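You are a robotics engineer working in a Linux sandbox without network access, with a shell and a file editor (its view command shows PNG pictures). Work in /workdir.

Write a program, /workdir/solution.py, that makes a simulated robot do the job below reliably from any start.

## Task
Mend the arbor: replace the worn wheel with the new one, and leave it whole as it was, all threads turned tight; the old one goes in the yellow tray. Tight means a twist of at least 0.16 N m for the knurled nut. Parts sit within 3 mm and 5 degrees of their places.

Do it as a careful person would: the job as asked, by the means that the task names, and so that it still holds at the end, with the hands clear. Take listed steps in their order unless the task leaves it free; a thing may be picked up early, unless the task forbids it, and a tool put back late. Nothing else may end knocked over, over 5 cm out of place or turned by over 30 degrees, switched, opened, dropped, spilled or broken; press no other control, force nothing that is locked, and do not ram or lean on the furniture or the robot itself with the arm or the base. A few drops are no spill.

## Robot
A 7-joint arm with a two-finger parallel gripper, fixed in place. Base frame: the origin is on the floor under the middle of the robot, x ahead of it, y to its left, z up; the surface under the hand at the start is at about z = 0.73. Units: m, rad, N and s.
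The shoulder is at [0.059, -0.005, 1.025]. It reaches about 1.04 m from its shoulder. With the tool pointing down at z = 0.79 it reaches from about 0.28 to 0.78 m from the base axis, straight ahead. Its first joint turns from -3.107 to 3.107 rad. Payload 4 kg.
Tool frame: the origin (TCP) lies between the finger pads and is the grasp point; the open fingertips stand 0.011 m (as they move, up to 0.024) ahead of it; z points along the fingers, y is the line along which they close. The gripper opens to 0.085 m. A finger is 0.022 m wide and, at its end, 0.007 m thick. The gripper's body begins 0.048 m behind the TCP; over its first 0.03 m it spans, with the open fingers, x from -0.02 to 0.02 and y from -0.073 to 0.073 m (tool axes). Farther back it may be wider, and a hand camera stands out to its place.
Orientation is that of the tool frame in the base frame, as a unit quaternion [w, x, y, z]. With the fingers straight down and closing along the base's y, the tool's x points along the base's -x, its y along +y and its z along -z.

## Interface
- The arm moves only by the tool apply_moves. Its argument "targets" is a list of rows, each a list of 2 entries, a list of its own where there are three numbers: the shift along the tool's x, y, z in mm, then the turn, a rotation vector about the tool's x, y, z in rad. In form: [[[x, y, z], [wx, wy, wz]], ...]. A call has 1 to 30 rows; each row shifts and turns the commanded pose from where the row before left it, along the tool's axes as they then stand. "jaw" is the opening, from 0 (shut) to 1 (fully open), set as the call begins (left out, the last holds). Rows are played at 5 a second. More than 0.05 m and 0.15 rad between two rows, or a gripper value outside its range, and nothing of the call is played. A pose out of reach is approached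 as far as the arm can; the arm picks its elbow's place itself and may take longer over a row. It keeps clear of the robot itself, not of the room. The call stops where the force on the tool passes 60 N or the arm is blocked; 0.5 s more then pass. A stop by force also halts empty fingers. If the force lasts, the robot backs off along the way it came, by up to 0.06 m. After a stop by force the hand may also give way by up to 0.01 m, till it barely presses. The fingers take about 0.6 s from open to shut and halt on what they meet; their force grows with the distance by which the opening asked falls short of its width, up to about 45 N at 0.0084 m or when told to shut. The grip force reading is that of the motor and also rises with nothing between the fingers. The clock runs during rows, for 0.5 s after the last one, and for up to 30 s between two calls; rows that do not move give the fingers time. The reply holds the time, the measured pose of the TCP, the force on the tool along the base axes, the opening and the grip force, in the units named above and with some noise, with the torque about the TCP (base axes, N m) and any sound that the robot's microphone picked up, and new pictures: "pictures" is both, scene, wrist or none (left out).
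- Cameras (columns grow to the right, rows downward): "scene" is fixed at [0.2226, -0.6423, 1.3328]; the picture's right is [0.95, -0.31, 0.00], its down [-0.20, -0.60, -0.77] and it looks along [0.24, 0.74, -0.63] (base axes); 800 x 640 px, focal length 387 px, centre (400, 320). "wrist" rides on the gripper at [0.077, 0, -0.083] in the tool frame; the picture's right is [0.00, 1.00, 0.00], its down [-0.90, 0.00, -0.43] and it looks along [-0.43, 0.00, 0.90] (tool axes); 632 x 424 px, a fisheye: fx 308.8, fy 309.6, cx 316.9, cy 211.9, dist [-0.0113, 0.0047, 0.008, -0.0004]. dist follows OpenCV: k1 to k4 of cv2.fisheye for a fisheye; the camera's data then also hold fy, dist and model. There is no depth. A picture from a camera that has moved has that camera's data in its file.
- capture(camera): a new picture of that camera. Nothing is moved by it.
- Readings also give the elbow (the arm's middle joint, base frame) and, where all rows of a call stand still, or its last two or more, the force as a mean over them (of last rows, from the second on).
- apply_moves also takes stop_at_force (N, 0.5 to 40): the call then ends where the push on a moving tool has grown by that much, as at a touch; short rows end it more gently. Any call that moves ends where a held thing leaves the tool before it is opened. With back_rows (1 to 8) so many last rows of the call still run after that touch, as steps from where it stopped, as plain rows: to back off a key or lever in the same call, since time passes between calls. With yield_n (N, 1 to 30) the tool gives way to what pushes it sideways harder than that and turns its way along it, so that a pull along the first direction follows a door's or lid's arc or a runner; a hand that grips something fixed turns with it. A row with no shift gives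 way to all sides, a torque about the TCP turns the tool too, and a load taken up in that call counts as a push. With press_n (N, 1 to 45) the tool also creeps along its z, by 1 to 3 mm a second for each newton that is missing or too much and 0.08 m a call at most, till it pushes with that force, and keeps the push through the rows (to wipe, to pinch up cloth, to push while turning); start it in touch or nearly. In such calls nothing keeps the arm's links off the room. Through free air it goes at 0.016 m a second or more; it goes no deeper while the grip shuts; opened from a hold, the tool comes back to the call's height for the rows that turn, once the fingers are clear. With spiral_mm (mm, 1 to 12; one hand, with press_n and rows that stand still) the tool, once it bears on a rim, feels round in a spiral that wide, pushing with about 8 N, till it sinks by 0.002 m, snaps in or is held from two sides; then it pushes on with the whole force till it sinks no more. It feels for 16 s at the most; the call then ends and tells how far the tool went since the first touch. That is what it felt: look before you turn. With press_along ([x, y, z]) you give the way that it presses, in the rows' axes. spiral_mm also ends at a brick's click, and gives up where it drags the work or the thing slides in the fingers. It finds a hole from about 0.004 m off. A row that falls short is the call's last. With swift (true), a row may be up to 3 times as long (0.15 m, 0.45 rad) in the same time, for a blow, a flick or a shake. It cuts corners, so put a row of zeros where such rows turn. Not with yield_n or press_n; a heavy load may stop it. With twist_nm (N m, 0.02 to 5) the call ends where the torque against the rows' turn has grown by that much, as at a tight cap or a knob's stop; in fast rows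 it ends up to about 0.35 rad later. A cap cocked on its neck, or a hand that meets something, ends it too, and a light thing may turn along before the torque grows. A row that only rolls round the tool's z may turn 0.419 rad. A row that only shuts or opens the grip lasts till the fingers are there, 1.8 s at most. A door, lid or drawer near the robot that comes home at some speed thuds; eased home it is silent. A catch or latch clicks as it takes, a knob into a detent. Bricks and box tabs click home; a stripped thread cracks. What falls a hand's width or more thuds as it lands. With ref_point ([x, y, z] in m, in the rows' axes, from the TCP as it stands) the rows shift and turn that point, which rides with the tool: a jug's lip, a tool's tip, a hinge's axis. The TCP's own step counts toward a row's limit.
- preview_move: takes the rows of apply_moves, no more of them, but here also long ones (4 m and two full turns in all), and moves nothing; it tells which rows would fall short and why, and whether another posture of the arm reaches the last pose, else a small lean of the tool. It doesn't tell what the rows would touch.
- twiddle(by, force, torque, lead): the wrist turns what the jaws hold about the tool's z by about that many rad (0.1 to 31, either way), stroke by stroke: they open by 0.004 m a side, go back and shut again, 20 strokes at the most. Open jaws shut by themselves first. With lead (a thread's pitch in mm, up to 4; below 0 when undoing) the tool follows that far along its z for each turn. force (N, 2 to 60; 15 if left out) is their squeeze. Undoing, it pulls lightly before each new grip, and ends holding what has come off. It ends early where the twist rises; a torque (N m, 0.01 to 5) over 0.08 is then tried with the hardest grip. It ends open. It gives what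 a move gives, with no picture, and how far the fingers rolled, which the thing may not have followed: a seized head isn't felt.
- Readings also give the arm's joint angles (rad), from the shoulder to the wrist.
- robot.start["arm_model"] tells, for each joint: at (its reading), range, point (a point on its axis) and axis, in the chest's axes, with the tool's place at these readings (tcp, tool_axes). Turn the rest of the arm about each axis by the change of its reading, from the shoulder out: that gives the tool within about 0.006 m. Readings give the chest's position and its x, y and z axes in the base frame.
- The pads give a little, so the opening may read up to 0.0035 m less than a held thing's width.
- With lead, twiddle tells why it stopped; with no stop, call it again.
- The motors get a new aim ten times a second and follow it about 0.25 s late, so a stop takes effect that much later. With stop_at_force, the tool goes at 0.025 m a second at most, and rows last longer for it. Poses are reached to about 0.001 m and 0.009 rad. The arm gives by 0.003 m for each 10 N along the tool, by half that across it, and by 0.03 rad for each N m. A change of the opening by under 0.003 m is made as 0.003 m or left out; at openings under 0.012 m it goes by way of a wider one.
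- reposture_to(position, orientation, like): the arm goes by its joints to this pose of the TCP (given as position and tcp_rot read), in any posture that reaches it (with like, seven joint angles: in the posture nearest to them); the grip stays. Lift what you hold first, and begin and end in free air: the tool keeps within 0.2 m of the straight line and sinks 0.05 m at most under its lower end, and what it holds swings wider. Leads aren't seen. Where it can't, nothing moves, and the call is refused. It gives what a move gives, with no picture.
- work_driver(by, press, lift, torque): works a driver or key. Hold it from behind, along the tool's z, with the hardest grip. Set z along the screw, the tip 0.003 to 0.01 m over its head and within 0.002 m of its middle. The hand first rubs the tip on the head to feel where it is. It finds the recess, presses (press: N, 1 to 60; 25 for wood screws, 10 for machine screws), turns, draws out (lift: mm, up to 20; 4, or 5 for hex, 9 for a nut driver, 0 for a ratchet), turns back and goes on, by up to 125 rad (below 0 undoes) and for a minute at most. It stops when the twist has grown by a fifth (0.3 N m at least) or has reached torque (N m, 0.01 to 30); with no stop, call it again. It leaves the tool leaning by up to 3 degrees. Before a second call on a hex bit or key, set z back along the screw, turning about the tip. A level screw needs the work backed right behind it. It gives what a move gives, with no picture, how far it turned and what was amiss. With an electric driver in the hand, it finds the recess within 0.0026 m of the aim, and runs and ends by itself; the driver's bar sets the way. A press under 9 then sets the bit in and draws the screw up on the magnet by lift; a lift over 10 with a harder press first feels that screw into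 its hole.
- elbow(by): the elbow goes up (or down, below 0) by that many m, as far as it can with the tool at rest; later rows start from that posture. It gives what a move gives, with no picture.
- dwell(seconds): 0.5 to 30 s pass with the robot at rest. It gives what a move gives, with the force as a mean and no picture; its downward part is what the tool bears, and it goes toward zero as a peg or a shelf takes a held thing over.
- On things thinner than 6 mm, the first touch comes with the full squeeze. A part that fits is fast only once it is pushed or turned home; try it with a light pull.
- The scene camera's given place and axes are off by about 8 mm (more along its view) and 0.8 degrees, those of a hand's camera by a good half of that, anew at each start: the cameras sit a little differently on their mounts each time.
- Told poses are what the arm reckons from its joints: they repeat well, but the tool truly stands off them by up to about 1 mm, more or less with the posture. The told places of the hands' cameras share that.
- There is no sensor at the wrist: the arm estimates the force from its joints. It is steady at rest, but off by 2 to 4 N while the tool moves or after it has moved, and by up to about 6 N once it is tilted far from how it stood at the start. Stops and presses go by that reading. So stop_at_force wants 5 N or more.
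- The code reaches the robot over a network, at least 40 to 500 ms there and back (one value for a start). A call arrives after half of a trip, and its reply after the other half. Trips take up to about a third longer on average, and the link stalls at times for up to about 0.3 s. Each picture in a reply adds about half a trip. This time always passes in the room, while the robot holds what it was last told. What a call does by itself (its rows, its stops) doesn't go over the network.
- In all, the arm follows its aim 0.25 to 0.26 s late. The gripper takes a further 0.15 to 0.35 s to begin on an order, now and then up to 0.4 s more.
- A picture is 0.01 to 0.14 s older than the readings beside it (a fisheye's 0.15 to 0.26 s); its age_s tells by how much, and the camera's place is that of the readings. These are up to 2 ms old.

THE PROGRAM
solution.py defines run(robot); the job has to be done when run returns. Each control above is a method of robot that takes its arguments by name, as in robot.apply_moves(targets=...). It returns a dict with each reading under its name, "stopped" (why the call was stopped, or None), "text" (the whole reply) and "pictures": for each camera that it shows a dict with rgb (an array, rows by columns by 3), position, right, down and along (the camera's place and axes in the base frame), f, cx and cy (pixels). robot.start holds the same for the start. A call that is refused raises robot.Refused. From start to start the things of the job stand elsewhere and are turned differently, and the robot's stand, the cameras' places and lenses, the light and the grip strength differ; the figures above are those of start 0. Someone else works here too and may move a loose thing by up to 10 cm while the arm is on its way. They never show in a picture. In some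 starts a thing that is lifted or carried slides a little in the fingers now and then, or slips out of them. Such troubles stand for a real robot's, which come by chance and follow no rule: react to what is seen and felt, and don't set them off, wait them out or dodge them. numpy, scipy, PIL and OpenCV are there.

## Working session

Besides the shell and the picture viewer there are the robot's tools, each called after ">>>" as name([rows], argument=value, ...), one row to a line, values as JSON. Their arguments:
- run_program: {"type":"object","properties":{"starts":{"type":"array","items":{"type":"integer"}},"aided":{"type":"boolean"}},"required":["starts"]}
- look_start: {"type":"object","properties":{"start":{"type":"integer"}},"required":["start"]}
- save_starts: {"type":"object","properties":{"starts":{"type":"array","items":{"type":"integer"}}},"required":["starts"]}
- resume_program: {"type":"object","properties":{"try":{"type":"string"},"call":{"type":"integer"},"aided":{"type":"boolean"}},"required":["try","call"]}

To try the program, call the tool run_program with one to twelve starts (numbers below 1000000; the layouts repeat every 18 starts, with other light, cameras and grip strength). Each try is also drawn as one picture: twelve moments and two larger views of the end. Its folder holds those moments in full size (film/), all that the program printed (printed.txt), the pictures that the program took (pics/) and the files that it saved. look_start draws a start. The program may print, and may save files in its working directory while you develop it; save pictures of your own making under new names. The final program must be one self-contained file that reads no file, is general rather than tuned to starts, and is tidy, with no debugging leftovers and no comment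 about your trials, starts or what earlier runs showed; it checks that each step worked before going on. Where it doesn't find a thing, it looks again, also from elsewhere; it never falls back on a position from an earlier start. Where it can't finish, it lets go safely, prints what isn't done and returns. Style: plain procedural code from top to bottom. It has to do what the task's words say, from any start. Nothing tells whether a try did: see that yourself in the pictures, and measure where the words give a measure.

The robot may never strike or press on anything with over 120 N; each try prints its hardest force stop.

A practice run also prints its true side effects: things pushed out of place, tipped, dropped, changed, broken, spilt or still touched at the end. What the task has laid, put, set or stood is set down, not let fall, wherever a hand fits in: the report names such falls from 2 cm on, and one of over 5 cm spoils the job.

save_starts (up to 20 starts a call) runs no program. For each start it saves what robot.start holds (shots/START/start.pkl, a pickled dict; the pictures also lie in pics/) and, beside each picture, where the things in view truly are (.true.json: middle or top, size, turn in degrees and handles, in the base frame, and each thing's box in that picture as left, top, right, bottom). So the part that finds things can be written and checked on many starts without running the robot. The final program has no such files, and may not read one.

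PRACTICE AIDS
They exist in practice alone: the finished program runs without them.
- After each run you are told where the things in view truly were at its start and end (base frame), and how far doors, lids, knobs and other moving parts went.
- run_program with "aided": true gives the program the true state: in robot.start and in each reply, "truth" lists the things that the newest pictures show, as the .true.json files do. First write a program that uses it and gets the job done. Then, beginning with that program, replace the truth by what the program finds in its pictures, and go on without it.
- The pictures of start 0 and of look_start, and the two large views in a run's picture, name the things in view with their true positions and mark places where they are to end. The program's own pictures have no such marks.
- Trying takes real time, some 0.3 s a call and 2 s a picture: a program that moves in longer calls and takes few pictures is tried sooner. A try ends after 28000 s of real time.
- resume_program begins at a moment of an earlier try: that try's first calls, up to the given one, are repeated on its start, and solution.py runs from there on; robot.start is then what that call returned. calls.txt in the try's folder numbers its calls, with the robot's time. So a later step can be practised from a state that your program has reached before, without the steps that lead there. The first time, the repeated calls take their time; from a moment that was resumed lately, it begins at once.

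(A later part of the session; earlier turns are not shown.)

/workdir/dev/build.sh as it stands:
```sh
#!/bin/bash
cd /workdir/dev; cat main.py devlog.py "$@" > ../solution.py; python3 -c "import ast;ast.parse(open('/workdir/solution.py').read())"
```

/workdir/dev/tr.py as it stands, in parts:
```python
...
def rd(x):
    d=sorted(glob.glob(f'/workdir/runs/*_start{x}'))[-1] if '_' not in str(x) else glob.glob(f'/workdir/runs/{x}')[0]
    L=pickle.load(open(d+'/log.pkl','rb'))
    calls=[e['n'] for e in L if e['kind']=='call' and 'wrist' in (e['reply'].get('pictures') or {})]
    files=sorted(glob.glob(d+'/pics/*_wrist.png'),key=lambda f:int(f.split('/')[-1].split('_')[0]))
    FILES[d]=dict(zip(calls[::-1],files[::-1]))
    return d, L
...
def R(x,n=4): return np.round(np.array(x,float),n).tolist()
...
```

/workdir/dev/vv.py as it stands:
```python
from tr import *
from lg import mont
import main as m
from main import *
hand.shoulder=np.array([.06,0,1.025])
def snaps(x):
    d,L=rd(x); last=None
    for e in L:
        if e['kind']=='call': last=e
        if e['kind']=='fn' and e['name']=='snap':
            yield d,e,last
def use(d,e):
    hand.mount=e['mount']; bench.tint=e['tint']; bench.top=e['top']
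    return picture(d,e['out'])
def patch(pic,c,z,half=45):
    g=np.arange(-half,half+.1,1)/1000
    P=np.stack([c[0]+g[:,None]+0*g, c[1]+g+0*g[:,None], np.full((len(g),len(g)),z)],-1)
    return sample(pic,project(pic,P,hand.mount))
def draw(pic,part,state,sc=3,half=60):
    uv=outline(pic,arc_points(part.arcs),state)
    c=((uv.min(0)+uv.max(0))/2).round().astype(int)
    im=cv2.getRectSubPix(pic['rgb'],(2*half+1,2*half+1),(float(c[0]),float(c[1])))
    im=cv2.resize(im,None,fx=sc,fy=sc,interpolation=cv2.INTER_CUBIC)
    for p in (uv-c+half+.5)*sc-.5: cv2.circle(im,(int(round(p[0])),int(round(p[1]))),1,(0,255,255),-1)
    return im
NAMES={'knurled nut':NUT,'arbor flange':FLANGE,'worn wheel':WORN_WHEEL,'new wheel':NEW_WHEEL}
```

View /workdir/runs/025_start3015/film.png

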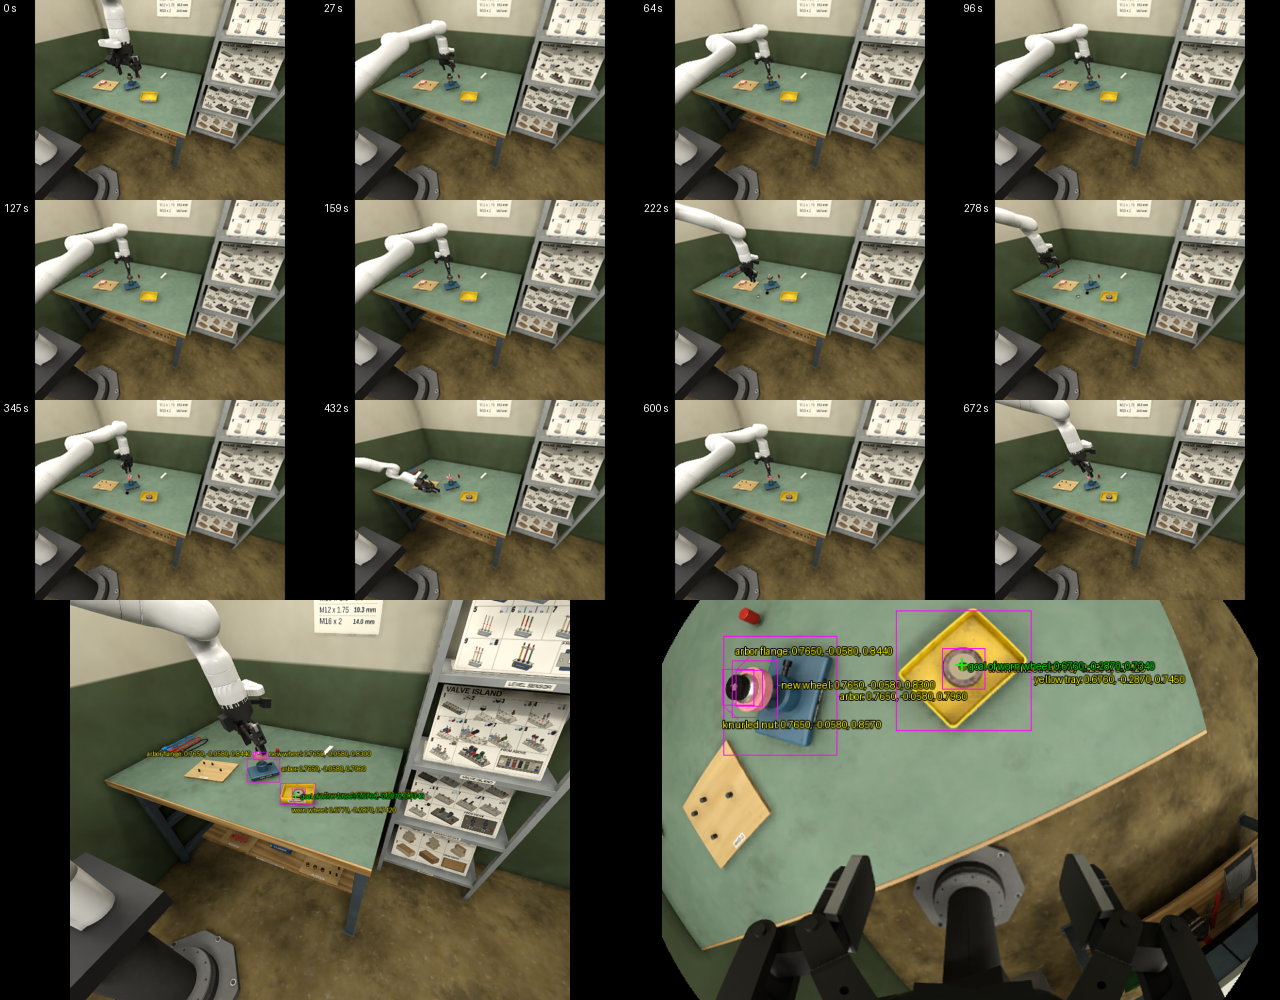

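```bash
cd /workdir; ls runs/025_start3015 runs/025_start3015/film; tail -3 runs/025_start3015/calls.txt
```

```text
runs/025_start3015:
calls.txt
film
film.png
pics
printed.txt
solution.py

runs/025_start3015/film:
00_0s.png
01_27s.png
02_64s.png
03_96s.png
04_127s.png
05_159s.png
06_222s.png
07_278s.png
08_345s.png
09_432s.png
10_600s.png
11_672s.png
325 668.5 s capture
326 669.9 s apply_moves
327 671.6 s apply_moves
```

>>> run_program(starts=[3018,3019,3020,3021,3022,3023,3024,3025,3026,3027,3028,3029])

```text
start 3018: the program ran to its end; ended at 998 s after 528 calls; force stops 0; side effects: none; picture: runs/026_start3018/film.png
truly, at the start (base frame, m): arbor middle [0.489, -0.005, 0.796], turned -109.0 degrees; new wheel middle [0.564, 0.207, 0.747], turned 133.0 degrees; arbor flange middle [0.489, -0.005, 0.844], turned -109.0 degrees; knurled nut middle [0.489, -0.005, 0.857], turned -109.0 degrees; worn wheel middle [0.489, -0.005, 0.83], turned -109.0 degrees; tray top [0.605, -0.225, 0.734], turned -92.0 degrees; yellow tray middle [0.605, -0.225, 0.745], turned -92.0 degrees
truly, at the end (base frame, m): arbor middle [0.488, -0.003, 0.796], turned -106.0 degrees; new wheel middle [0.488, -0.003, 0.83], turned -160.0 degrees; arbor flange middle [0.488, -0.003, 0.844], turned 22.0 degrees; knurled nut middle [0.488, -0.003, 0.857], turned -22.0 degrees; worn wheel middle [0.603, -0.225, 0.742], turned -107.0 degrees; tray top [0.606, -0.226, 0.734], turned -92.0 degrees; yellow tray middle [0.606, -0.226, 0.745], turned -92.0 degrees
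Trying again: the flange slipped out of the fingers.
Trying again: the flange is nowhere to be seen.
Trying again: the flange is nowhere to be seen.
Trying again: the flange is nowhere to be seen.
Trying again: the flange is nowhere to be seen.
Done: the new wheel is on, the nut is tight and the worn wheel is in the tray.

start 3019: the program ran to its end; ended at 566 s after 289 calls; force stops 0; side effects: none; picture: runs/026_start3019/film.png
truly, at the start (base frame, m): arbor middle [0.74, 0.005, 0.796], turned -47.0 degrees; new wheel middle [0.66, 0.232, 0.747], turned -159.0 degrees; arbor flange middle [0.74, 0.005, 0.844], turned -47.0 degrees; knurled nut middle [0.74, 0.005, 0.857], turned -47.0 degrees; worn wheel middle [0.74, 0.005, 0.83], turned -47.0 degrees; tray top [0.753, -0.187, 0.734], turned -123.0 degrees
truly, at the end (base frame, m): arbor middle [0.74, 0.005, 0.796], turned -47.0 degrees; new wheel middle [0.74, 0.004, 0.83], turned -65.0 degrees; arbor flange middle [0.74, 0.004, 0.844], turned 54.0 degrees; knurled nut middle [0.74, 0.005, 0.857], turned 72.0 degrees; worn wheel middle [0.753, -0.188, 0.742], turned -79.0 degrees; tray top [0.754, -0.187, 0.734], turned -123.0 degrees; yellow tray middle [0.754, -0.187, 0.745], turned -123.0 degrees
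Done: the new wheel is on, the nut is tight and the worn wheel is in the tray.

start 3020: the program ran to its end; ended at 653 s after 323 calls; force stops 0; side effects: none; picture: runs/026_start3020/film.png
truly, at the start (base frame, m): arbor middle [0.543, -0.043, 0.796], turned -94.0 degrees; new wheel middle [0.524, 0.208, 0.747], turned 133.0 degrees; arbor flange middle [0.543, -0.043, 0.844], turned -94.0 degrees; knurled nut middle [0.543, -0.043, 0.857], turned -94.0 degrees; worn wheel middle [0.543, -0.043, 0.83], turned -94.0 degrees; tray top [0.624, -0.217, 0.734], turned -68.0 degrees; yellow tray middle [0.624, -0.217, 0.745], turned -68.0 degrees
truly, at the end (base frame, m): arbor middle [0.543, -0.043, 0.796], turned -94.0 degrees; new wheel middle [0.544, -0.043, 0.83], turned -172.0 degrees; arbor flange middle [0.544, -0.043, 0.844], turned 38.0 degrees; knurled nut middle [0.543, -0.043, 0.857], turned 11.0 degrees; worn wheel middle [0.624, -0.215, 0.742], turned -62.0 degrees; tray top [0.624, -0.218, 0.734], turned -68.0 degrees; yellow tray middle [0.624, -0.218, 0.745], turned -68.0 degrees
Trying again: the new wheel slipped out of the fingers.
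Trying again: the new wheel slipped out of the fingers.
Trying again: the fingers did not close on the flange.
Done: the new wheel is on, the nut is tight and the worn wheel is in the tray.

start 3021: the program ran to its end; ended at 661 s after 284 calls; force stops 0; side effects: none; picture: runs/026_start3021/film.png
truly, at the start (base frame, m): arbor middle [0.651, -0.043, 0.796], turned -119.0 degrees; new wheel middle [0.517, 0.224, 0.747], turned -57.0 degrees; arbor flange middle [0.651, -0.043, 0.844], turned -119.0 degrees; knurled nut middle [0.651, -0.043, 0.857], turned -119.0 degrees; worn wheel middle [0.651, -0.043, 0.83], turned -119.0 degrees; tray top [0.53, -0.293, 0.734], turned -64.0 degrees; yellow tray middle [0.53, -0.293, 0.745], turned -64.0 degrees
truly, at the end (base frame, m): arbor middle [0.65, -0.043, 0.796], turned -119.0 degrees; new wheel middle [0.65, -0.043, 0.83], turned 3.0 degrees; arbor flange middle [0.65, -0.043, 0.844], turned -11.0 degrees; knurled nut middle [0.65, -0.043, 0.857], turned 2.0 degrees; worn wheel middle [0.53, -0.293, 0.742], turned -89.0 degrees; tray top [0.53, -0.293, 0.734], turned -64.0 degrees; yellow tray middle [0.53, -0.293, 0.745], turned -64.0 degrees
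Trying again: the fingers did not close on the flange.
Done: the new wheel is on, the nut is tight and the worn wheel is in the tray.

start 3022: the program ran to its end; ended at 592 s after 272 calls; force stops 0; side effects: none; picture: runs/026_start3022/film.png
truly, at the start (base frame, m): arbor middle [0.715, -0.103, 0.796], turned -48.0 degrees; new wheel middle [0.683, 0.043, 0.747], turned 158.0 degrees; arbor flange middle [0.715, -0.103, 0.844], turned -48.0 degrees; knurled nut middle [0.715, -0.103, 0.857], turned -48.0 degrees; worn wheel middle [0.715, -0.103, 0.83], turned -48.0 degrees; tray top [0.707, -0.281, 0.734], turned -81.0 degrees
truly, at the end (base frame, m): arbor middle [0.715, -0.103, 0.796], turned -48.0 degrees; new wheel middle [0.715, -0.103, 0.83], turned -126.0 degrees; arbor flange middle [0.715, -0.103, 0.844], turned 36.0 degrees; knurled nut middle [0.715, -0.103, 0.857], turned 86.0 degrees; worn wheel middle [0.708, -0.279, 0.742], turned -36.0 degrees; tray top [0.707, -0.281, 0.734], turned -81.0 degrees; yellow tray middle [0.707, -0.281, 0.745], turned -81.0 degrees
Done: the new wheel is on, the nut is tight and the worn wheel is in the tray.

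start 3023: the program ran to its end; ended at 803 s after 381 calls; force stops 0; side effects: none; picture: runs/026_start3023/film.png
truly, at the start (base frame, m): arbor middle [0.646, 0.081, 0.796], turned -84.0 degrees; new wheel middle [0.515, 0.216, 0.746], turned 37.0 degrees; arbor flange middle [0.646, 0.081, 0.844], turned -84.0 degrees; knurled nut middle [0.646, 0.081, 0.857], turned -84.0 degrees; worn wheel middle [0.646, 0.081, 0.83], turned -84.0 degrees; tray top [0.574, -0.197, 0.734], turned -71.0 degrees; yellow tray middle [0.574, -0.197, 0.745], turned -71.0 degrees
truly, at the end (base frame, m): arbor middle [0.646, 0.081, 0.796], turned -84.0 degrees; new wheel middle [0.646, 0.081, 0.83], turned 133.0 degrees; arbor flange middle [0.646, 0.081, 0.844], turned 16.0 degrees; knurled nut middle [0.646, 0.081, 0.857], turned -151.0 degrees; worn wheel middle [0.576, -0.198, 0.742], turned -73.0 degrees; tray top [0.574, -0.197, 0.734], turned -71.0 degrees; yellow tray middle [0.574, -0.197, 0.745], turned -71.0 degrees
Trying again: the nut slipped out of the fingers.
Trying again: the nut slipped out of the fingers.
Trying again: the nut's thread has not caught.
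Done: the new wheel is on, the nut is tight and the worn wheel is in the tray.

start 3024: the program ran to its end; ended at 587 s after 277 calls; force stops 0; side effects: none; picture: runs/026_start3024/film.png
truly, at the start (base frame, m): arbor middle [0.569, 0.021, 0.796], turned -80.0 degrees; new wheel middle [0.49, 0.233, 0.747], turned -4.0 degrees; arbor flange middle [0.569, 0.021, 0.844], turned -80.0 degrees; knurled nut middle [0.569, 0.021, 0.857], turned -80.0 degrees; worn wheel middle [0.569, 0.021, 0.83], turned -80.0 degrees; tray top [0.51, -0.232, 0.734], turned -98.0 degrees; wheel board middle [0.53, 0.24, 0.74], turned -110.0 degrees; yellow tray middle [0.51, -0.232, 0.745], turned -98.0 degrees; end stop middle [0.775, 0.005, 0.752], turned -103.0 degrees
truly, at the end (base frame, m): arbor middle [0.569, 0.021, 0.796], turned -80.0 degrees; new wheel middle [0.569, 0.021, 0.83], turned 91.0 degrees; arbor flange middle [0.569, 0.021, 0.844], turned 21.0 degrees; knurled nut middle [0.569, 0.021, 0.857], turned 45.0 degrees; worn wheel middle [0.509, -0.23, 0.742], turned -90.0 degrees; tray top [0.51, -0.232, 0.734], turned -98.0 degrees; yellow tray middle [0.51, -0.232, 0.745], turned -98.0 degrees
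Done: the new wheel is on, the nut is tight and the worn wheel is in the tray.

start 3025: the program ran to its end; ended at 648 s after 268 calls; force stops 0; side effects: none; picture: runs/026_start3025/film.png
truly, at the start (base frame, m): arbor middle [0.754, -0.11, 0.796], turned -150.0 degrees; new wheel middle [0.68, 0.043, 0.747], turned 128.0 degrees; arbor flange middle [0.754, -0.11, 0.844], turned -150.0 degrees; knurled nut middle [0.754, -0.11, 0.857], turned -150.0 degrees; worn wheel middle [0.754, -0.11, 0.83], turned -150.0 degrees; tray top [0.709, -0.343, 0.734], turned -90.0 degrees; wheel board middle [0.71, 0.157, 0.74], turned -66.0 degrees
truly, at the end (base frame, m): arbor middle [0.754, -0.11, 0.796], turned -150.0 degrees; new wheel middle [0.754, -0.11, 0.83], turned -154.0 degrees; arbor flange middle [0.754, -0.11, 0.844], turned -67.0 degrees; knurled nut middle [0.754, -0.11, 0.857], turned -34.0 degrees; worn wheel middle [0.711, -0.344, 0.742], turned -141.0 degrees; tray top [0.71, -0.343, 0.734], turned -90.0 degrees; yellow tray middle [0.71, -0.343, 0.745], turned -90.0 degrees
Done: the new wheel is on, the nut is tight and the worn wheel is in the tray.

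start 3026: the program ran to its end; ended at 551 s after 273 calls; force stops 0; side effects: none; picture: runs/026_start3026/film.png
truly, at the start (base frame, m): arbor middle [0.699, -0.155, 0.796], turned -115.0 degrees; new wheel middle [0.526, 0.139, 0.747], turned -26.0 degrees; arbor flange middle [0.699, -0.155, 0.844], turned -115.0 degrees; knurled nut middle [0.699, -0.155, 0.857], turned -115.0 degrees; worn wheel middle [0.699, -0.155, 0.83], turned -115.0 degrees; tray top [0.584, -0.398, 0.734], turned -71.0 degrees; yellow tray middle [0.584, -0.398, 0.745], turned -71.0 degrees
truly, at the end (base frame, m): arbor middle [0.699, -0.155, 0.796], turned -115.0 degrees; new wheel middle [0.699, -0.154, 0.83], turned 33.0 degrees; arbor flange middle [0.699, -0.154, 0.844], turned -19.0 degrees; knurled nut middle [0.699, -0.155, 0.857], turned 3.0 degrees; worn wheel middle [0.583, -0.397, 0.742], turned -85.0 degrees; tray top [0.584, -0.398, 0.734], turned -71.0 degrees; yellow tray middle [0.584, -0.398, 0.745], turned -71.0 degrees
Done: the new wheel is on, the nut is tight and the worn wheel is in the tray.

start 3027: the program ran to its end; ended at 591 s after 287 calls; force stops 0; side effects: none; picture: runs/026_start3027/film.png
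truly, at the start (base frame, m): arbor middle [0.63, 0.034, 0.796], turned -57.0 degrees; new wheel middle [0.576, 0.208, 0.747], turned -44.0 degrees; arbor flange middle [0.63, 0.034, 0.844], turned -57.0 degrees; knurled nut middle [0.63, 0.034, 0.857], turned -57.0 degrees; worn wheel middle [0.63, 0.034, 0.83], turned -57.0 degrees; tray top [0.498, -0.195, 0.734], turned -85.0 degrees; wheel board middle [0.534, 0.234, 0.74], turned -88.0 degrees; end stop middle [0.775, 0.005, 0.752], turned -103.0 degrees
truly, at the end (base frame, m): arbor middle [0.63, 0.034, 0.796], turned -57.0 degrees; new wheel middle [0.63, 0.034, 0.83], turned 10.0 degrees; arbor flange middle [0.63, 0.035, 0.844], turned 45.0 degrees; knurled nut middle [0.63, 0.034, 0.857], turned 68.0 degrees; worn wheel middle [0.498, -0.195, 0.742], turned -56.0 degrees; tray top [0.498, -0.195, 0.734], turned -85.0 degrees; yellow tray middle [0.498, -0.195, 0.745], turned -85.0 degrees
Done: the new wheel is on, the nut is tight and the worn wheel is in the tray.

start 3028: the program ran to its end; ended at 587 s after 317 calls; force stops 0; side effects: none; picture: runs/026_start3028/film.png
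truly, at the start (base frame, m): arbor middle [0.675, -0.138, 0.796], turned -61.0 degrees; new wheel middle [0.778, 0.06, 0.746], turned -127.0 degrees; arbor flange middle [0.675, -0.138, 0.844], turned -61.0 degrees; knurled nut middle [0.675, -0.138, 0.857], turned -61.0 degrees; worn wheel middle [0.675, -0.138, 0.83], turned -61.0 degrees; tray top [0.7, -0.36, 0.734], turned -93.0 degrees; yellow tray middle [0.7, -0.36, 0.745], turned -93.0 degrees
truly, at the end (base frame, m): arbor middle [0.674, -0.138, 0.796], turned -61.0 degrees; new wheel middle [0.674, -0.138, 0.83], turned -64.0 degrees; arbor flange middle [0.674, -0.138, 0.844], turned 24.0 degrees; knurled nut middle [0.674, -0.138, 0.857], turned 50.0 degrees; worn wheel middle [0.701, -0.36, 0.742], turned -49.0 degrees; tray top [0.7, -0.36, 0.734], turned -93.0 degrees; yellow tray middle [0.7, -0.36, 0.745], turned -93.0 degrees
Trying again: the new wheel slipped out of the fingers.
Trying again: the nut slipped out of the fingers.
Done: the new wheel is on, the nut is tight and the worn wheel is in the tray.

start 3029: the program ran to its end; ended at 553 s after 274 calls; force stops 0; side effects: none; picture: runs/026_start3029/film.png
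truly, at the start (base frame, m): arbor middle [0.666, 0.065, 0.796], turned -104.0 degrees; new wheel middle [0.55, 0.191, 0.747], turned -97.0 degrees; arbor flange middle [0.666, 0.065, 0.844], turned -104.0 degrees; knurled nut middle [0.666, 0.065, 0.857], turned -104.0 degrees; worn wheel middle [0.666, 0.065, 0.83], turned -104.0 degrees; tray top [0.62, -0.144, 0.734], turned -103.0 degrees; yellow tray middle [0.62, -0.144, 0.745], turned -103.0 degrees
truly, at the end (base frame, m): arbor middle [0.667, 0.065, 0.796], turned -104.0 degrees; new wheel middle [0.667, 0.064, 0.83], turned -18.0 degrees; arbor flange middle [0.667, 0.065, 0.844], turned -4.0 degrees; knurled nut middle [0.667, 0.065, 0.857], turned 11.0 degrees; worn wheel middle [0.62, -0.143, 0.742], turned -123.0 degrees; tray top [0.62, -0.144, 0.734], turned -103.0 degrees; yellow tray middle [0.62, -0.144, 0.745], turned -103.0 degrees
Done: the new wheel is on, the nut is tight and the worn wheel is in the tray.
```

>>> run_program(starts=[3030,3031,3032,3033,3034,3035,3036,3037,3038,3039,3040,3041])

```text
start 3030: the program ran to its end; ended at 562 s after 269 calls; force stops 0; side effects: none; picture: runs/027_start3030/film.png
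truly, at the start (base frame, m): arbor middle [0.672, -0.092, 0.796], turned -136.0 degrees; new wheel middle [0.745, 0.061, 0.747], turned 90.0 degrees; arbor flange middle [0.672, -0.092, 0.844], turned -136.0 degrees; knurled nut middle [0.672, -0.092, 0.857], turned -136.0 degrees; worn wheel middle [0.672, -0.092, 0.83], turned -136.0 degrees; tray top [0.659, -0.346, 0.734], turned -74.0 degrees
truly, at the end (base frame, m): arbor middle [0.672, -0.092, 0.796], turned -136.0 degrees; new wheel middle [0.673, -0.092, 0.83], turned 166.0 degrees; arbor flange middle [0.672, -0.092, 0.844], turned -39.0 degrees; knurled nut middle [0.672, -0.092, 0.857], turned -20.0 degrees; worn wheel middle [0.66, -0.345, 0.742], turned -112.0 degrees; tray top [0.66, -0.347, 0.734], turned -74.0 degrees; yellow tray middle [0.66, -0.347, 0.745], turned -74.0 degrees
Done: the new wheel is on, the nut is tight and the worn wheel is in the tray.

start 3031: the program ran to its end; ended at 555 s after 271 calls; force stops 0; side effects: none; picture: runs/027_start3031/film.png
truly, at the start (base frame, m): arbor middle [0.633, -0.15, 0.796], turned -95.0 degrees; new wheel middle [0.588, 0.052, 0.747], turned -20.0 degrees; arbor flange middle [0.633, -0.15, 0.844], turned -95.0 degrees; knurled nut middle [0.633, -0.15, 0.857], turned -95.0 degrees; worn wheel middle [0.633, -0.15, 0.83], turned -95.0 degrees; tray top [0.546, -0.33, 0.734], turned -91.0 degrees; wheel board middle [0.621, 0.134, 0.74], turned -76.0 degrees
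truly, at the end (base frame, m): arbor middle [0.633, -0.15, 0.796], turned -95.0 degrees; new wheel middle [0.633, -0.15, 0.83], turned 50.0 degrees; arbor flange middle [0.633, -0.15, 0.844], turned 8.0 degrees; knurled nut middle [0.633, -0.15, 0.857], turned 20.0 degrees; worn wheel middle [0.547, -0.329, 0.742], turned -79.0 degrees; tray top [0.547, -0.331, 0.734], turned -91.0 degrees; yellow tray middle [0.547, -0.331, 0.745], turned -91.0 degrees
Done: the new wheel is on, the nut is tight and the worn wheel is in the tray.

start 3032: the program ran to its end; ended at 698 s after 333 calls; force stops 0; side effects: none; picture: runs/027_start3032/film.png
truly, at the start (base frame, m): arbor middle [0.541, -0.136, 0.796], turned -77.0 degrees; new wheel middle [0.492, 0.004, 0.747], turned 6.0 degrees; arbor flange middle [0.541, -0.136, 0.844], turned -77.0 degrees; knurled nut middle [0.541, -0.136, 0.857], turned -77.0 degrees; worn wheel middle [0.541, -0.136, 0.83], turned -77.0 degrees; tray top [0.547, -0.34, 0.734], turned -90.0 degrees; wheel board middle [0.492, 0.097, 0.74], turned -76.0 degrees; end stop middle [0.775, -0.145, 0.752], turned -103.0 degrees
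truly, at the end (base frame, m): arbor middle [0.541, -0.136, 0.796], turned -77.0 degrees; new wheel middle [0.542, -0.136, 0.83], turned 61.0 degrees; arbor flange middle [0.542, -0.136, 0.844], turned 9.0 degrees; knurled nut middle [0.541, -0.136, 0.857], turned -2.0 degrees; worn wheel middle [0.547, -0.339, 0.742], turned -61.0 degrees; tray top [0.548, -0.34, 0.734], turned -90.0 degrees; yellow tray middle [0.548, -0.34, 0.745], turned -90.0 degrees; end stop middle [0.775, -0.145, 0.752], turned -103.0 degrees
Trying again: the nut slipped out of the fingers.
Trying again: the nut's thread has not caught.
Done: the new wheel is on, the nut is tight and the worn wheel is in the tray.

start 3033: the program ran to its end; ended at 631 s after 282 calls; force stops 0; side effects: none; picture: runs/027_start3033/film.png
truly, at the start (base frame, m): arbor middle [0.765, -0.058, 0.796], turned -43.0 degrees; new wheel middle [0.7, 0.226, 0.747], turned 178.0 degrees; arbor flange middle [0.765, -0.058, 0.844], turned -43.0 degrees; knurled nut middle [0.765, -0.058, 0.857], turned -43.0 degrees; worn wheel middle [0.765, -0.058, 0.83], turned -43.0 degrees; tray top [0.676, -0.287, 0.734], turned -72.0 degrees; yellow tray middle [0.676, -0.287, 0.745], turned -72.0 degrees
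truly, at the end (base frame, m): arbor middle [0.765, -0.058, 0.796], turned -43.0 degrees; new wheel middle [0.765, -0.058, 0.83], turned -110.0 degrees; arbor flange middle [0.765, -0.058, 0.844], turned 63.0 degrees; knurled nut middle [0.765, -0.058, 0.857], turned 77.0 degrees; worn wheel middle [0.678, -0.286, 0.742], turned -24.0 degrees; tray top [0.677, -0.287, 0.734], turned -72.0 degrees; yellow tray middle [0.677, -0.287, 0.745], turned -72.0 degrees
Done: the new wheel is on, the nut is tight and the worn wheel is in the tray.

start 3034: the program ran to its end; ended at 574 s after 268 calls; force stops 0; side effects: none; picture: runs/027_start3034/film.png
truly, at the start (base frame, m): arbor middle [0.729, 0.103, 0.796], turned -88.0 degrees; new wheel middle [0.528, 0.225, 0.747], turned -116.0 degrees; arbor flange middle [0.729, 0.103, 0.844], turned -88.0 degrees; knurled nut middle [0.729, 0.103, 0.857], turned -88.0 degrees; worn wheel middle [0.729, 0.103, 0.83], turned -88.0 degrees; tray top [0.623, -0.146, 0.734], turned -123.0 degrees; yellow tray middle [0.623, -0.146, 0.745], turned -123.0 degrees
truly, at the end (base frame, m): arbor middle [0.729, 0.103, 0.796], turned -88.0 degrees; new wheel middle [0.729, 0.103, 0.83], turned -43.0 degrees; arbor flange middle [0.729, 0.103, 0.844], turned 15.0 degrees; knurled nut middle [0.729, 0.103, 0.857], turned 43.0 degrees; worn wheel middle [0.623, -0.146, 0.742], turned -130.0 degrees; tray top [0.623, -0.147, 0.734], turned -123.0 degrees; yellow tray middle [0.623, -0.147, 0.745], turned -123.0 degrees
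Done: the new wheel is on, the nut is tight and the worn wheel is in the tray.

start 3035: the program ran to its end; ended at 581 s after 279 calls; force stops 0; side effects: none; picture: runs/027_start3035/film.png
truly, at the start (base frame, m): arbor middle [0.545, -0.018, 0.796], turned -31.0 degrees; new wheel middle [0.537, 0.206, 0.747], turned -143.0 degrees; arbor flange middle [0.545, -0.018, 0.844], turned -31.0 degrees; knurled nut middle [0.545, -0.018, 0.857], turned -31.0 degrees; worn wheel middle [0.545, -0.018, 0.83], turned -31.0 degrees; tray top [0.621, -0.252, 0.734], turned -93.0 degrees; wheel board middle [0.58, 0.213, 0.74], turned -72.0 degrees
truly, at the end (base frame, m): arbor middle [0.545, -0.018, 0.796], turned -31.0 degrees; new wheel middle [0.545, -0.018, 0.83], turned -81.0 degrees; arbor flange middle [0.545, -0.018, 0.844], turned 71.0 degrees; knurled nut middle [0.545, -0.018, 0.857], turned 77.0 degrees; worn wheel middle [0.621, -0.252, 0.742], turned -30.0 degrees; tray top [0.622, -0.252, 0.734], turned -93.0 degrees; yellow tray middle [0.622, -0.252, 0.745], turned -93.0 degrees; end stop middle [0.825, -0.045, 0.752], turned -103.0 degrees
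Done: the new wheel is on, the nut is tight and the worn wheel is in the tray.

start 3036: the program ran to its end; ended at 224 s after 109 calls; force stops 0; side effects: ga flange2 is still touched; picture: runs/027_start3036/film.png
truly, at the start (base frame, m): arbor middle [0.489, -0.005, 0.796], turned -109.0 degrees; new wheel middle [0.564, 0.207, 0.747], turned 133.0 degrees; arbor flange middle [0.489, -0.005, 0.844], turned -109.0 degrees; knurled nut middle [0.489, -0.005, 0.857], turned -109.0 degrees; worn wheel middle [0.489, -0.005, 0.83], turned -109.0 degrees; tray top [0.605, -0.225, 0.734], turned -92.0 degrees
truly, at the end (base frame, m): arbor middle [0.489, -0.005, 0.796], turned -109.0 degrees; new wheel middle [0.564, 0.207, 0.747], turned 133.0 degrees; arbor flange middle [0.489, -0.005, 1.023], turned -109.0 degrees; knurled nut middle [0.423, 0.164, 0.737], turned 158.0 degrees; worn wheel middle [0.489, -0.005, 0.83], turned -109.0 degrees; tray top [0.605, -0.225, 0.734], turned -92.0 degrees; yellow tray middle [0.605, -0.225, 0.745], turned -92.0 degrees; wheel board middle [0.611, 0.261, 0.74], turned -88.0 degrees; end stop middle [0.825, 0.005, 0.752], turned -103.0 degrees
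Stopped: it found no way there; nothing moved. Not done: take the flange off, take the worn wheel off, put the worn wheel in the tray, put the new wheel on, put the flange on, put the nut on, tighten the nut, check the tray.
The hand could not be taken clear: it found no way there; nothing moved.

start 3037: the program ran to its end; ended at 576 s after 287 calls; force stops 0; side effects: none; picture: runs/027_start3037/film.png
truly, at the start (base frame, m): arbor middle [0.74, 0.005, 0.796], turned -47.0 degrees; new wheel middle [0.66, 0.232, 0.747], turned -159.0 degrees; arbor flange middle [0.74, 0.005, 0.844], turned -47.0 degrees; knurled nut middle [0.74, 0.005, 0.857], turned -47.0 degrees; worn wheel middle [0.74, 0.005, 0.83], turned -47.0 degrees; tray top [0.753, -0.187, 0.734], turned -123.0 degrees; yellow tray middle [0.753, -0.187, 0.745], turned -123.0 degrees
truly, at the end (base frame, m): arbor middle [0.74, 0.005, 0.796], turned -47.0 degrees; new wheel middle [0.74, 0.005, 0.83], turned -84.0 degrees; arbor flange middle [0.74, 0.005, 0.844], turned 57.0 degrees; knurled nut middle [0.74, 0.005, 0.857], turned 64.0 degrees; worn wheel middle [0.755, -0.186, 0.742], turned -80.0 degrees; tray top [0.753, -0.187, 0.734], turned -123.0 degrees; yellow tray middle [0.753, -0.187, 0.745], turned -123.0 degrees; wheel board middle [0.66, 0.202, 0.74], turned -89.0 degrees
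Trying again: the flange is not where it was seen.
Done: the new wheel is on, the nut is tight and the worn wheel is in the tray.

start 3038: the program ran to its end; ended at 532 s after 271 calls; force stops 0; side effects: none; picture: runs/027_start3038/film.png
truly, at the start (base frame, m): arbor middle [0.543, -0.043, 0.796], turned -94.0 degrees; new wheel middle [0.524, 0.208, 0.747], turned 133.0 degrees; arbor flange middle [0.543, -0.043, 0.844], turned -94.0 degrees; knurled nut middle [0.543, -0.043, 0.857], turned -94.0 degrees; worn wheel middle [0.543, -0.043, 0.83], turned -94.0 degrees; tray top [0.624, -0.217, 0.734], turned -68.0 degrees; yellow tray middle [0.624, -0.217, 0.745], turned -68.0 degrees
truly, at the end (base frame, m): arbor middle [0.543, -0.043, 0.796], turned -94.0 degrees; new wheel middle [0.543, -0.043, 0.83], turned -169.0 degrees; arbor flange middle [0.543, -0.043, 0.844], turned 9.0 degrees; knurled nut middle [0.543, -0.043, 0.857], turned -15.0 degrees; worn wheel middle [0.624, -0.218, 0.742], turned -67.0 degrees; tray top [0.624, -0.218, 0.734], turned -68.0 degrees; yellow tray middle [0.624, -0.218, 0.745], turned -68.0 degrees
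Done: the new wheel is on, the nut is tight and the worn wheel is in the tray.

start 3039: the program ran to its end; ended at 707 s after 353 calls; force stops 0; side effects: none; picture: runs/027_start3039/film.png
truly, at the start (base frame, m): arbor middle [0.651, -0.042, 0.796], turned -119.0 degrees; new wheel middle [0.517, 0.225, 0.747], turned -57.0 degrees; arbor flange middle [0.651, -0.042, 0.844], turned -119.0 degrees; knurled nut middle [0.651, -0.042, 0.857], turned -119.0 degrees; worn wheel middle [0.651, -0.042, 0.83], turned -119.0 degrees; tray top [0.53, -0.293, 0.734], turned -64.0 degrees; yellow tray middle [0.53, -0.293, 0.745], turned -64.0 degrees
truly, at the end (base frame, m): arbor middle [0.651, -0.042, 0.796], turned -119.0 degrees; new wheel middle [0.651, -0.042, 0.83], turned 5.0 degrees; arbor flange middle [0.651, -0.042, 0.844], turned 125.0 degrees; knurled nut middle [0.651, -0.042, 0.857], turned 7.0 degrees; worn wheel middle [0.531, -0.292, 0.742], turned -84.0 degrees; tray top [0.53, -0.293, 0.734], turned -64.0 degrees; yellow tray middle [0.53, -0.293, 0.745], turned -64.0 degrees
Trying again: the flange slipped out of the fingers.
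Trying again: the new wheel slipped out of the fingers.
Trying again: the new wheel slipped out of the fingers.
Trying again: the flange lay upside down.
Done: the new wheel is on, the nut is tight and the worn wheel is in the tray.

start 3040: the program ran to its end; ended at 616 s after 272 calls; force stops 0; side effects: none; picture: runs/027_start3040/film.png
truly, at the start (base frame, m): arbor middle [0.715, -0.103, 0.796], turned -48.0 degrees; new wheel middle [0.683, 0.043, 0.747], turned 158.0 degrees; arbor flange middle [0.715, -0.103, 0.844], turned -48.0 degrees; knurled nut middle [0.715, -0.103, 0.857], turned -48.0 degrees; worn wheel middle [0.715, -0.103, 0.83], turned -48.0 degrees; tray top [0.707, -0.281, 0.734], turned -81.0 degrees
truly, at the end (base frame, m): arbor middle [0.715, -0.103, 0.796], turned -48.0 degrees; new wheel middle [0.714, -0.103, 0.83], turned -126.0 degrees; arbor flange middle [0.715, -0.104, 0.844], turned 43.0 degrees; knurled nut middle [0.715, -0.103, 0.857], turned 68.0 degrees; worn wheel middle [0.707, -0.279, 0.742], turned -35.0 degrees; tray top [0.708, -0.281, 0.734], turned -81.0 degrees; yellow tray middle [0.708, -0.281, 0.745], turned -81.0 degrees
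Done: the new wheel is on, the nut is tight and the worn wheel is in the tray.

start 3041: the program ran to its end; ended at 609 s after 294 calls; force stops 0; side effects: none; picture: runs/027_start3041/film.png
truly, at the start (base frame, m): arbor middle [0.646, 0.081, 0.796], turned -84.0 degrees; new wheel middle [0.515, 0.216, 0.746], turned 37.0 degrees; arbor flange middle [0.646, 0.081, 0.844], turned -84.0 degrees; knurled nut middle [0.646, 0.081, 0.857], turned -84.0 degrees; worn wheel middle [0.646, 0.081, 0.83], turned -84.0 degrees; tray top [0.574, -0.197, 0.734], turned -71.0 degrees; yellow tray middle [0.574, -0.197, 0.745], turned -71.0 degrees; wheel board middle [0.595, 0.285, 0.74], turned -90.0 degrees
truly, at the end (base frame, m): arbor middle [0.646, 0.081, 0.796], turned -84.0 degrees; new wheel middle [0.646, 0.081, 0.83], turned 132.0 degrees; arbor flange middle [0.646, 0.081, 0.844], turned 16.0 degrees; knurled nut middle [0.646, 0.081, 0.857], turned 42.0 degrees; worn wheel middle [0.574, -0.197, 0.742], turned -73.0 degrees; tray top [0.574, -0.197, 0.734], turned -71.0 degrees; yellow tray middle [0.574, -0.197, 0.745], turned -71.0 degrees
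Done: the new wheel is on, the nut is tight and the worn wheel is in the tray.
```

```bash
cd /workdir/dev; cp main.py main_v3.py; ./build.sh
```

```text
(no output)
```

>>> run_program(starts=[3036,3018], aided=true)

```text
start 3036: the program ran to its end; ended at 224 s after 109 calls; force stops 0; side effects: ga flange2 is still touched; picture: runs/028_start3036/film.png
truly, at the start (base frame, m): arbor middle [0.489, -0.005, 0.796], turned -109.0 degrees; new wheel middle [0.564, 0.207, 0.747], turned 133.0 degrees; arbor flange middle [0.489, -0.005, 0.844], turned -109.0 degrees; knurled nut middle [0.489, -0.005, 0.857], turned -109.0 degrees; worn wheel middle [0.489, -0.005, 0.83], turned -109.0 degrees; tray top [0.605, -0.225, 0.734], turned -92.0 degrees
truly, at the end (base frame, m): arbor middle [0.489, -0.005, 0.796], turned -109.0 degrees; new wheel middle [0.564, 0.207, 0.747], turned 133.0 degrees; arbor flange middle [0.489, -0.005, 1.025], turned -108.0 degrees; knurled nut middle [0.424, 0.167, 0.737], turned 158.0 degrees; worn wheel middle [0.489, -0.005, 0.83], turned -109.0 degrees; tray top [0.605, -0.225, 0.734], turned -92.0 degrees; yellow tray middle [0.605, -0.225, 0.745], turned -92.0 degrees; wheel board middle [0.611, 0.261, 0.74], turned -88.0 degrees; end stop middle [0.825, 0.005, 0.752], turned -103.0 degrees
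Stopped: it found no way there; nothing moved. Not done: take the flange off, take the worn wheel off, put the worn wheel in the tray, put the new wheel on, put the flange on, put the nut on, tighten the nut, check the tray.
The hand could not be taken clear: it found no way there; nothing moved.

start 3018: the program ran to its end; ended at 897 s after 531 calls; force stops 0; side effects: ga worn was dropped, not set down; picture: runs/028_start3018/film.png
truly, at the start (base frame, m): arbor middle [0.489, -0.005, 0.796], turned -109.0 degrees; new wheel middle [0.564, 0.207, 0.747], turned 133.0 degrees; arbor flange middle [0.489, -0.005, 0.844], turned -109.0 degrees; knurled nut middle [0.489, -0.005, 0.857], turned -109.0 degrees; worn wheel middle [0.489, -0.005, 0.83], turned -109.0 degrees; tray top [0.605, -0.225, 0.734], turned -92.0 degrees; yellow tray middle [0.605, -0.225, 0.745], turned -92.0 degrees
truly, at the end (base frame, m): arbor middle [0.489, -0.005, 0.796], turned -109.0 degrees; arbor flange middle [0.489, -0.005, 0.816], turned -109.0 degrees; new wheel middle [0.564, 0.207, 0.747], turned 133.0 degrees; arbor flange middle [0.424, -0.21, 0.736], turned -108.0 degrees; knurled nut middle [0.424, 0.16, 0.737], turned -107.0 degrees; worn wheel middle [0.53, -0.066, 0.755], turned -100.0 degrees; tray top [0.605, -0.225, 0.734], turned -92.0 degrees; yellow tray middle [0.605, -0.225, 0.745], turned -92.0 degrees; end stop middle [0.825, 0.005, 0.752], turned -103.0 degrees
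Trying again: the arm was stopped on its way.
Trying again: the worn wheel slipped out of the fingers.
Trying again: the worn wheel is nowhere to be seen.
Trying again: the worn wheel is nowhere to be seen.
Trying again: the worn wheel is nowhere to be seen.
Trying again: the worn wheel is nowhere to be seen.
Trying again: the worn wheel is nowhere to be seen.
Trying again: the worn wheel is nowhere to be seen.
Trying again: the worn wheel is nowhere to be seen.
Stopped: the worn wheel is nowhere to be seen. Not done: put the worn wheel in the tray, put the new wheel on, put the flange on, put the nut on, tighten the nut, check the tray.
```

View /workdir/runs/026_start3018/film.png

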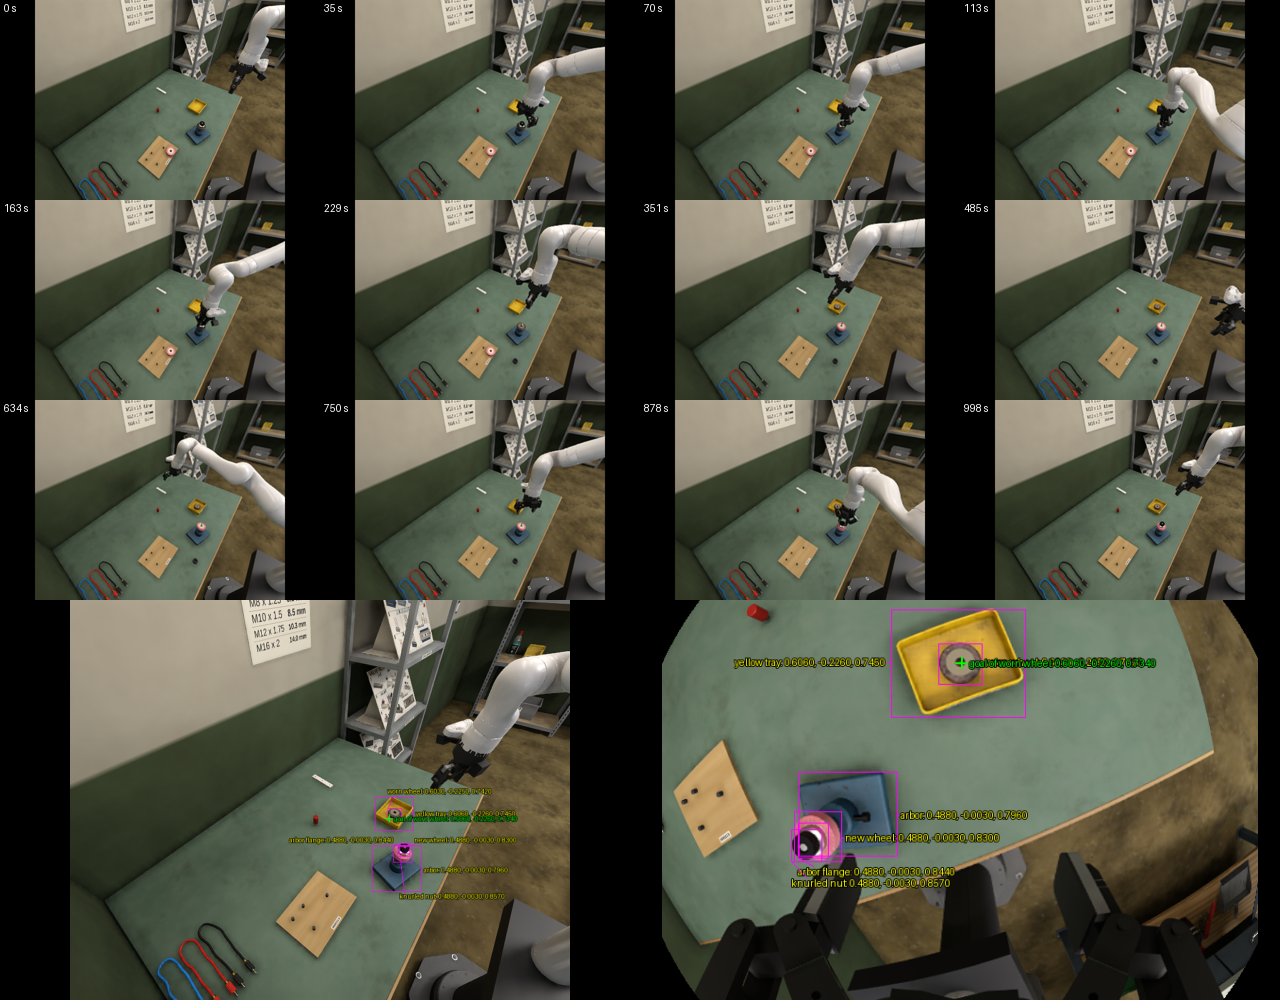

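```bash
cd /workdir/dev; cat > jj.py <<'E'
from tr import *
from scipy.spatial.transform import Rotation as Ro
def show(e):
    r=e['reply']; w,x,y,z=r['tcp_rot']; A=Ro.from_quat([x,y,z,w]).as_matrix(); W=np.array(r['position'])-0.3095*A[:,2]-[0.059,0,1.025]
    t=[l for l in r['text'].split('\n') if l.startswith(('out of','stopped','heard'))]
    print(e['n'],'>'.join(c for c in e['chain'][2:] if c not in('retry','play'))[-50:],R(r['joint angles'],2),'p',R(r['position'],2),'wr %.2f'%(np.hypot(*W[:2])),'yaw %.2f'%np.arctan2(A[0,1],-A[1,1]),' '.join(t)[:130])
d,L=rd(sys.argv[1])
for e in L:
    if int(sys.argv[2])<=e['n']<=int(sys.argv[3]):
        if e['kind']=='call' and 'joint angles' in e['reply']: show(e)
        if e['kind']=='mishap': print('  !!',e['text'])
E
python3 jj.py 028_start3036 24 32; python3 jj.py 028_start3036 78 110 | grep -v "roll\|set_open"; python3 t9.py 028 | cut -c1-500
```

```text
24 measure_arbor>travel>go [-0.29, 0.5, -0.51, 1.79, 0.29, 0.92, 0.43] p [0.48, 0.03, 0.9] wr 0.42 yaw 0.78 
26 measure_arbor>travel>go [-0.58, 0.61, -0.86, 1.76, 0.54, 1.02, 1.6] p [0.49, -0.01, 0.9] wr 0.43 yaw 2.08 
28 measure_arbor>stack_height>set_opening [-0.58, 0.61, -0.86, 1.76, 0.54, 1.02, 1.6] p [0.49, -0.01, 0.9] wr 0.43 yaw 2.08 
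29 measure_arbor>stack_height>travel>go [-0.57, 0.61, -0.85, 1.78, 0.55, 1.0, 1.58] p [0.49, -0.0, 0.9] wr 0.43 yaw 2.08 
30 measure_arbor>stack_height>lower>go [-0.56, 0.63, -0.84, 1.78, 0.55, 1.0, 1.58] p [0.49, -0.0, 0.89] wr 0.43 yaw 2.08 stopped in row 5: the force on the tool changed by as much as was asked; the commanded pose now lies on the row's line, as far alo
31 measure_arbor>stack_height>lower>go [-0.57, 0.62, -0.85, 1.79, 0.55, 0.98, 1.58] p [0.49, -0.0, 0.89] wr 0.43 yaw 2.08 stopped in row 3: the force on the tool changed by as much as was asked; the commanded pose now lies on the row's line, as far alo
32 measure_arbor>stack_height>go [-0.56, 0.62, -0.85, 1.77, 0.55, 1.0, 1.58] p [0.49, -0.0, 0.89] wr 0.43 yaw 2.08 
80 take_off>lift_off>unscrew>go [0.79, 0.88, 1.42, 1.84, -0.92, 1.3, -1.51] p [0.49, -0.01, 0.89] wr 0.43 yaw -2.41 
84 take_off>lift_off>go [-0.77, 0.92, -1.4, 1.76, 0.95, 1.33, 1.53] p [0.49, -0.0, 0.9] wr 0.43 yaw 2.39 
85 take_off>park>set_down>travel>go [-0.37, 0.84, -1.36, 1.85, 0.88, 1.23, 1.11] p [0.42, 0.17, 0.9] wr 0.40 yaw 2.39 
86 take_off>park>set_down>travel>go [-0.28, 0.97, -1.18, 1.97, 1.09, 1.03, 0.96] p [0.42, 0.17, 0.8] wr 0.40 yaw 2.39 
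87 take_off>park>set_down>lower>go [-0.24, 1.04, -1.08, 1.99, 1.2, 0.95, 0.89] p [0.42, 0.17, 0.76] wr 0.40 yaw 2.39 stopped in row 17: the force on the tool changed by as much as was asked; the commanded pose now lies on the row's line, as far al
89 take_off>park>set_down>rise>go [-0.36, 0.83, -1.35, 1.86, 0.87, 1.21, 1.11] p [0.42, 0.17, 0.9] wr 0.40 yaw 2.39 
91 take_off>is_on_spindle>stack_height>travel>go [-0.77, 0.92, -1.39, 1.77, 0.94, 1.31, 1.53] p [0.49, -0.01, 0.9] wr 0.43 yaw 2.38 
92 take_off>is_on_spindle>stack_height>lower>go [-0.75, 0.95, -1.35, 1.8, 0.99, 1.25, 1.51] p [0.49, -0.0, 0.87] wr 0.43 yaw 2.39 stopped in row 11: the force on the tool changed by as much as was asked; the commanded pose now lies on the row's line, as far al
93 take_off>is_on_spindle>stack_height>lower>go [-0.75, 0.94, -1.34, 1.8, 0.98, 1.25, 1.51] p [0.49, -0.0, 0.87] wr 0.43 yaw 2.39 stopped in row 3: the force on the tool changed by as much as was asked; the commanded pose now lies on the row's line, as far alo
94 take_off>is_on_spindle>stack_height>go [-0.75, 0.94, -1.35, 1.79, 0.97, 1.26, 1.52] p [0.49, -0.0, 0.88] wr 0.43 yaw 2.39 
95 take_off>free_place>look>rise>go [-0.78, 0.91, -1.38, 1.77, 0.93, 1.29, 1.55] p [0.49, -0.01, 0.9] wr 0.43 yaw 2.39 
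97 take_off>free_place>look>travel>go [-1.98, 0.15, -2.01, 2.5, 0.29, 0.52, -0.28] p [0.29, -0.0, 0.9] wr 0.17 yaw -0.01 
100 take_off>lift_off>reach_for_stack>travel>go [-2.55, -0.65, -2.11, 1.76, -0.62, 1.1, 0.63] p [0.49, -0.01, 0.9] wr 0.43 yaw -0.01 
101 take_off>lift_off>reach_for_stack>travel>go [-2.56, -0.66, -2.15, 1.8, -0.64, 1.04, 0.65] p [0.49, -0.0, 0.88] wr 0.43 yaw -0.01 
102 take_off>lift_off>reach_for_stack>lower>go [-2.58, -0.7, -2.17, 1.82, -0.68, 1.0, 0.68] p [0.49, -0.0, 0.86] wr 0.43 yaw -0.01 
105 take_off>lift_off>go [-2.55, -0.64, -2.12, 1.77, -0.62, 1.09, 0.64] p [0.49, -0.0, 0.9] wr 0.43 yaw -0.01 
106 take_off>park>set_down>travel>go [-2.49, -0.48, -2.02, 1.48, -0.44, 1.45, 0.47] p [0.49, -0.0, 1.04] wr 0.43 yaw -0.01 
107 let_go>park>free_place>look>travel>go [-2.48, -0.48, -2.02, 1.49, -0.43, 1.44, 0.47] p [0.49, -0.0, 1.04] wr 0.43 yaw -0.01 
start3018 tilts [0, 0, 50, 0] Tz [] [95 the arm was stopped on its way] [133 the worn wheel slipped out of the finger] at[0.525, -0.117, 0.917] retry>take_off>lay_in_tray>search>look>travel ->worn wheel[0.53, -0.066, 0.755]/50 [187 the worn wheel is nowhere to be seen] [237 the worn wheel is nowhere to be seen] [283 the worn wheel is nowhere to be seen] [333 the worn wheel is nowhere to be seen] [381 the worn wheel is nowhere to be seen] [431 the worn wheel is nowhere to be seen] [479 the worn w
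start3036 tilts [0, 0, 0, 0] Tz []
```

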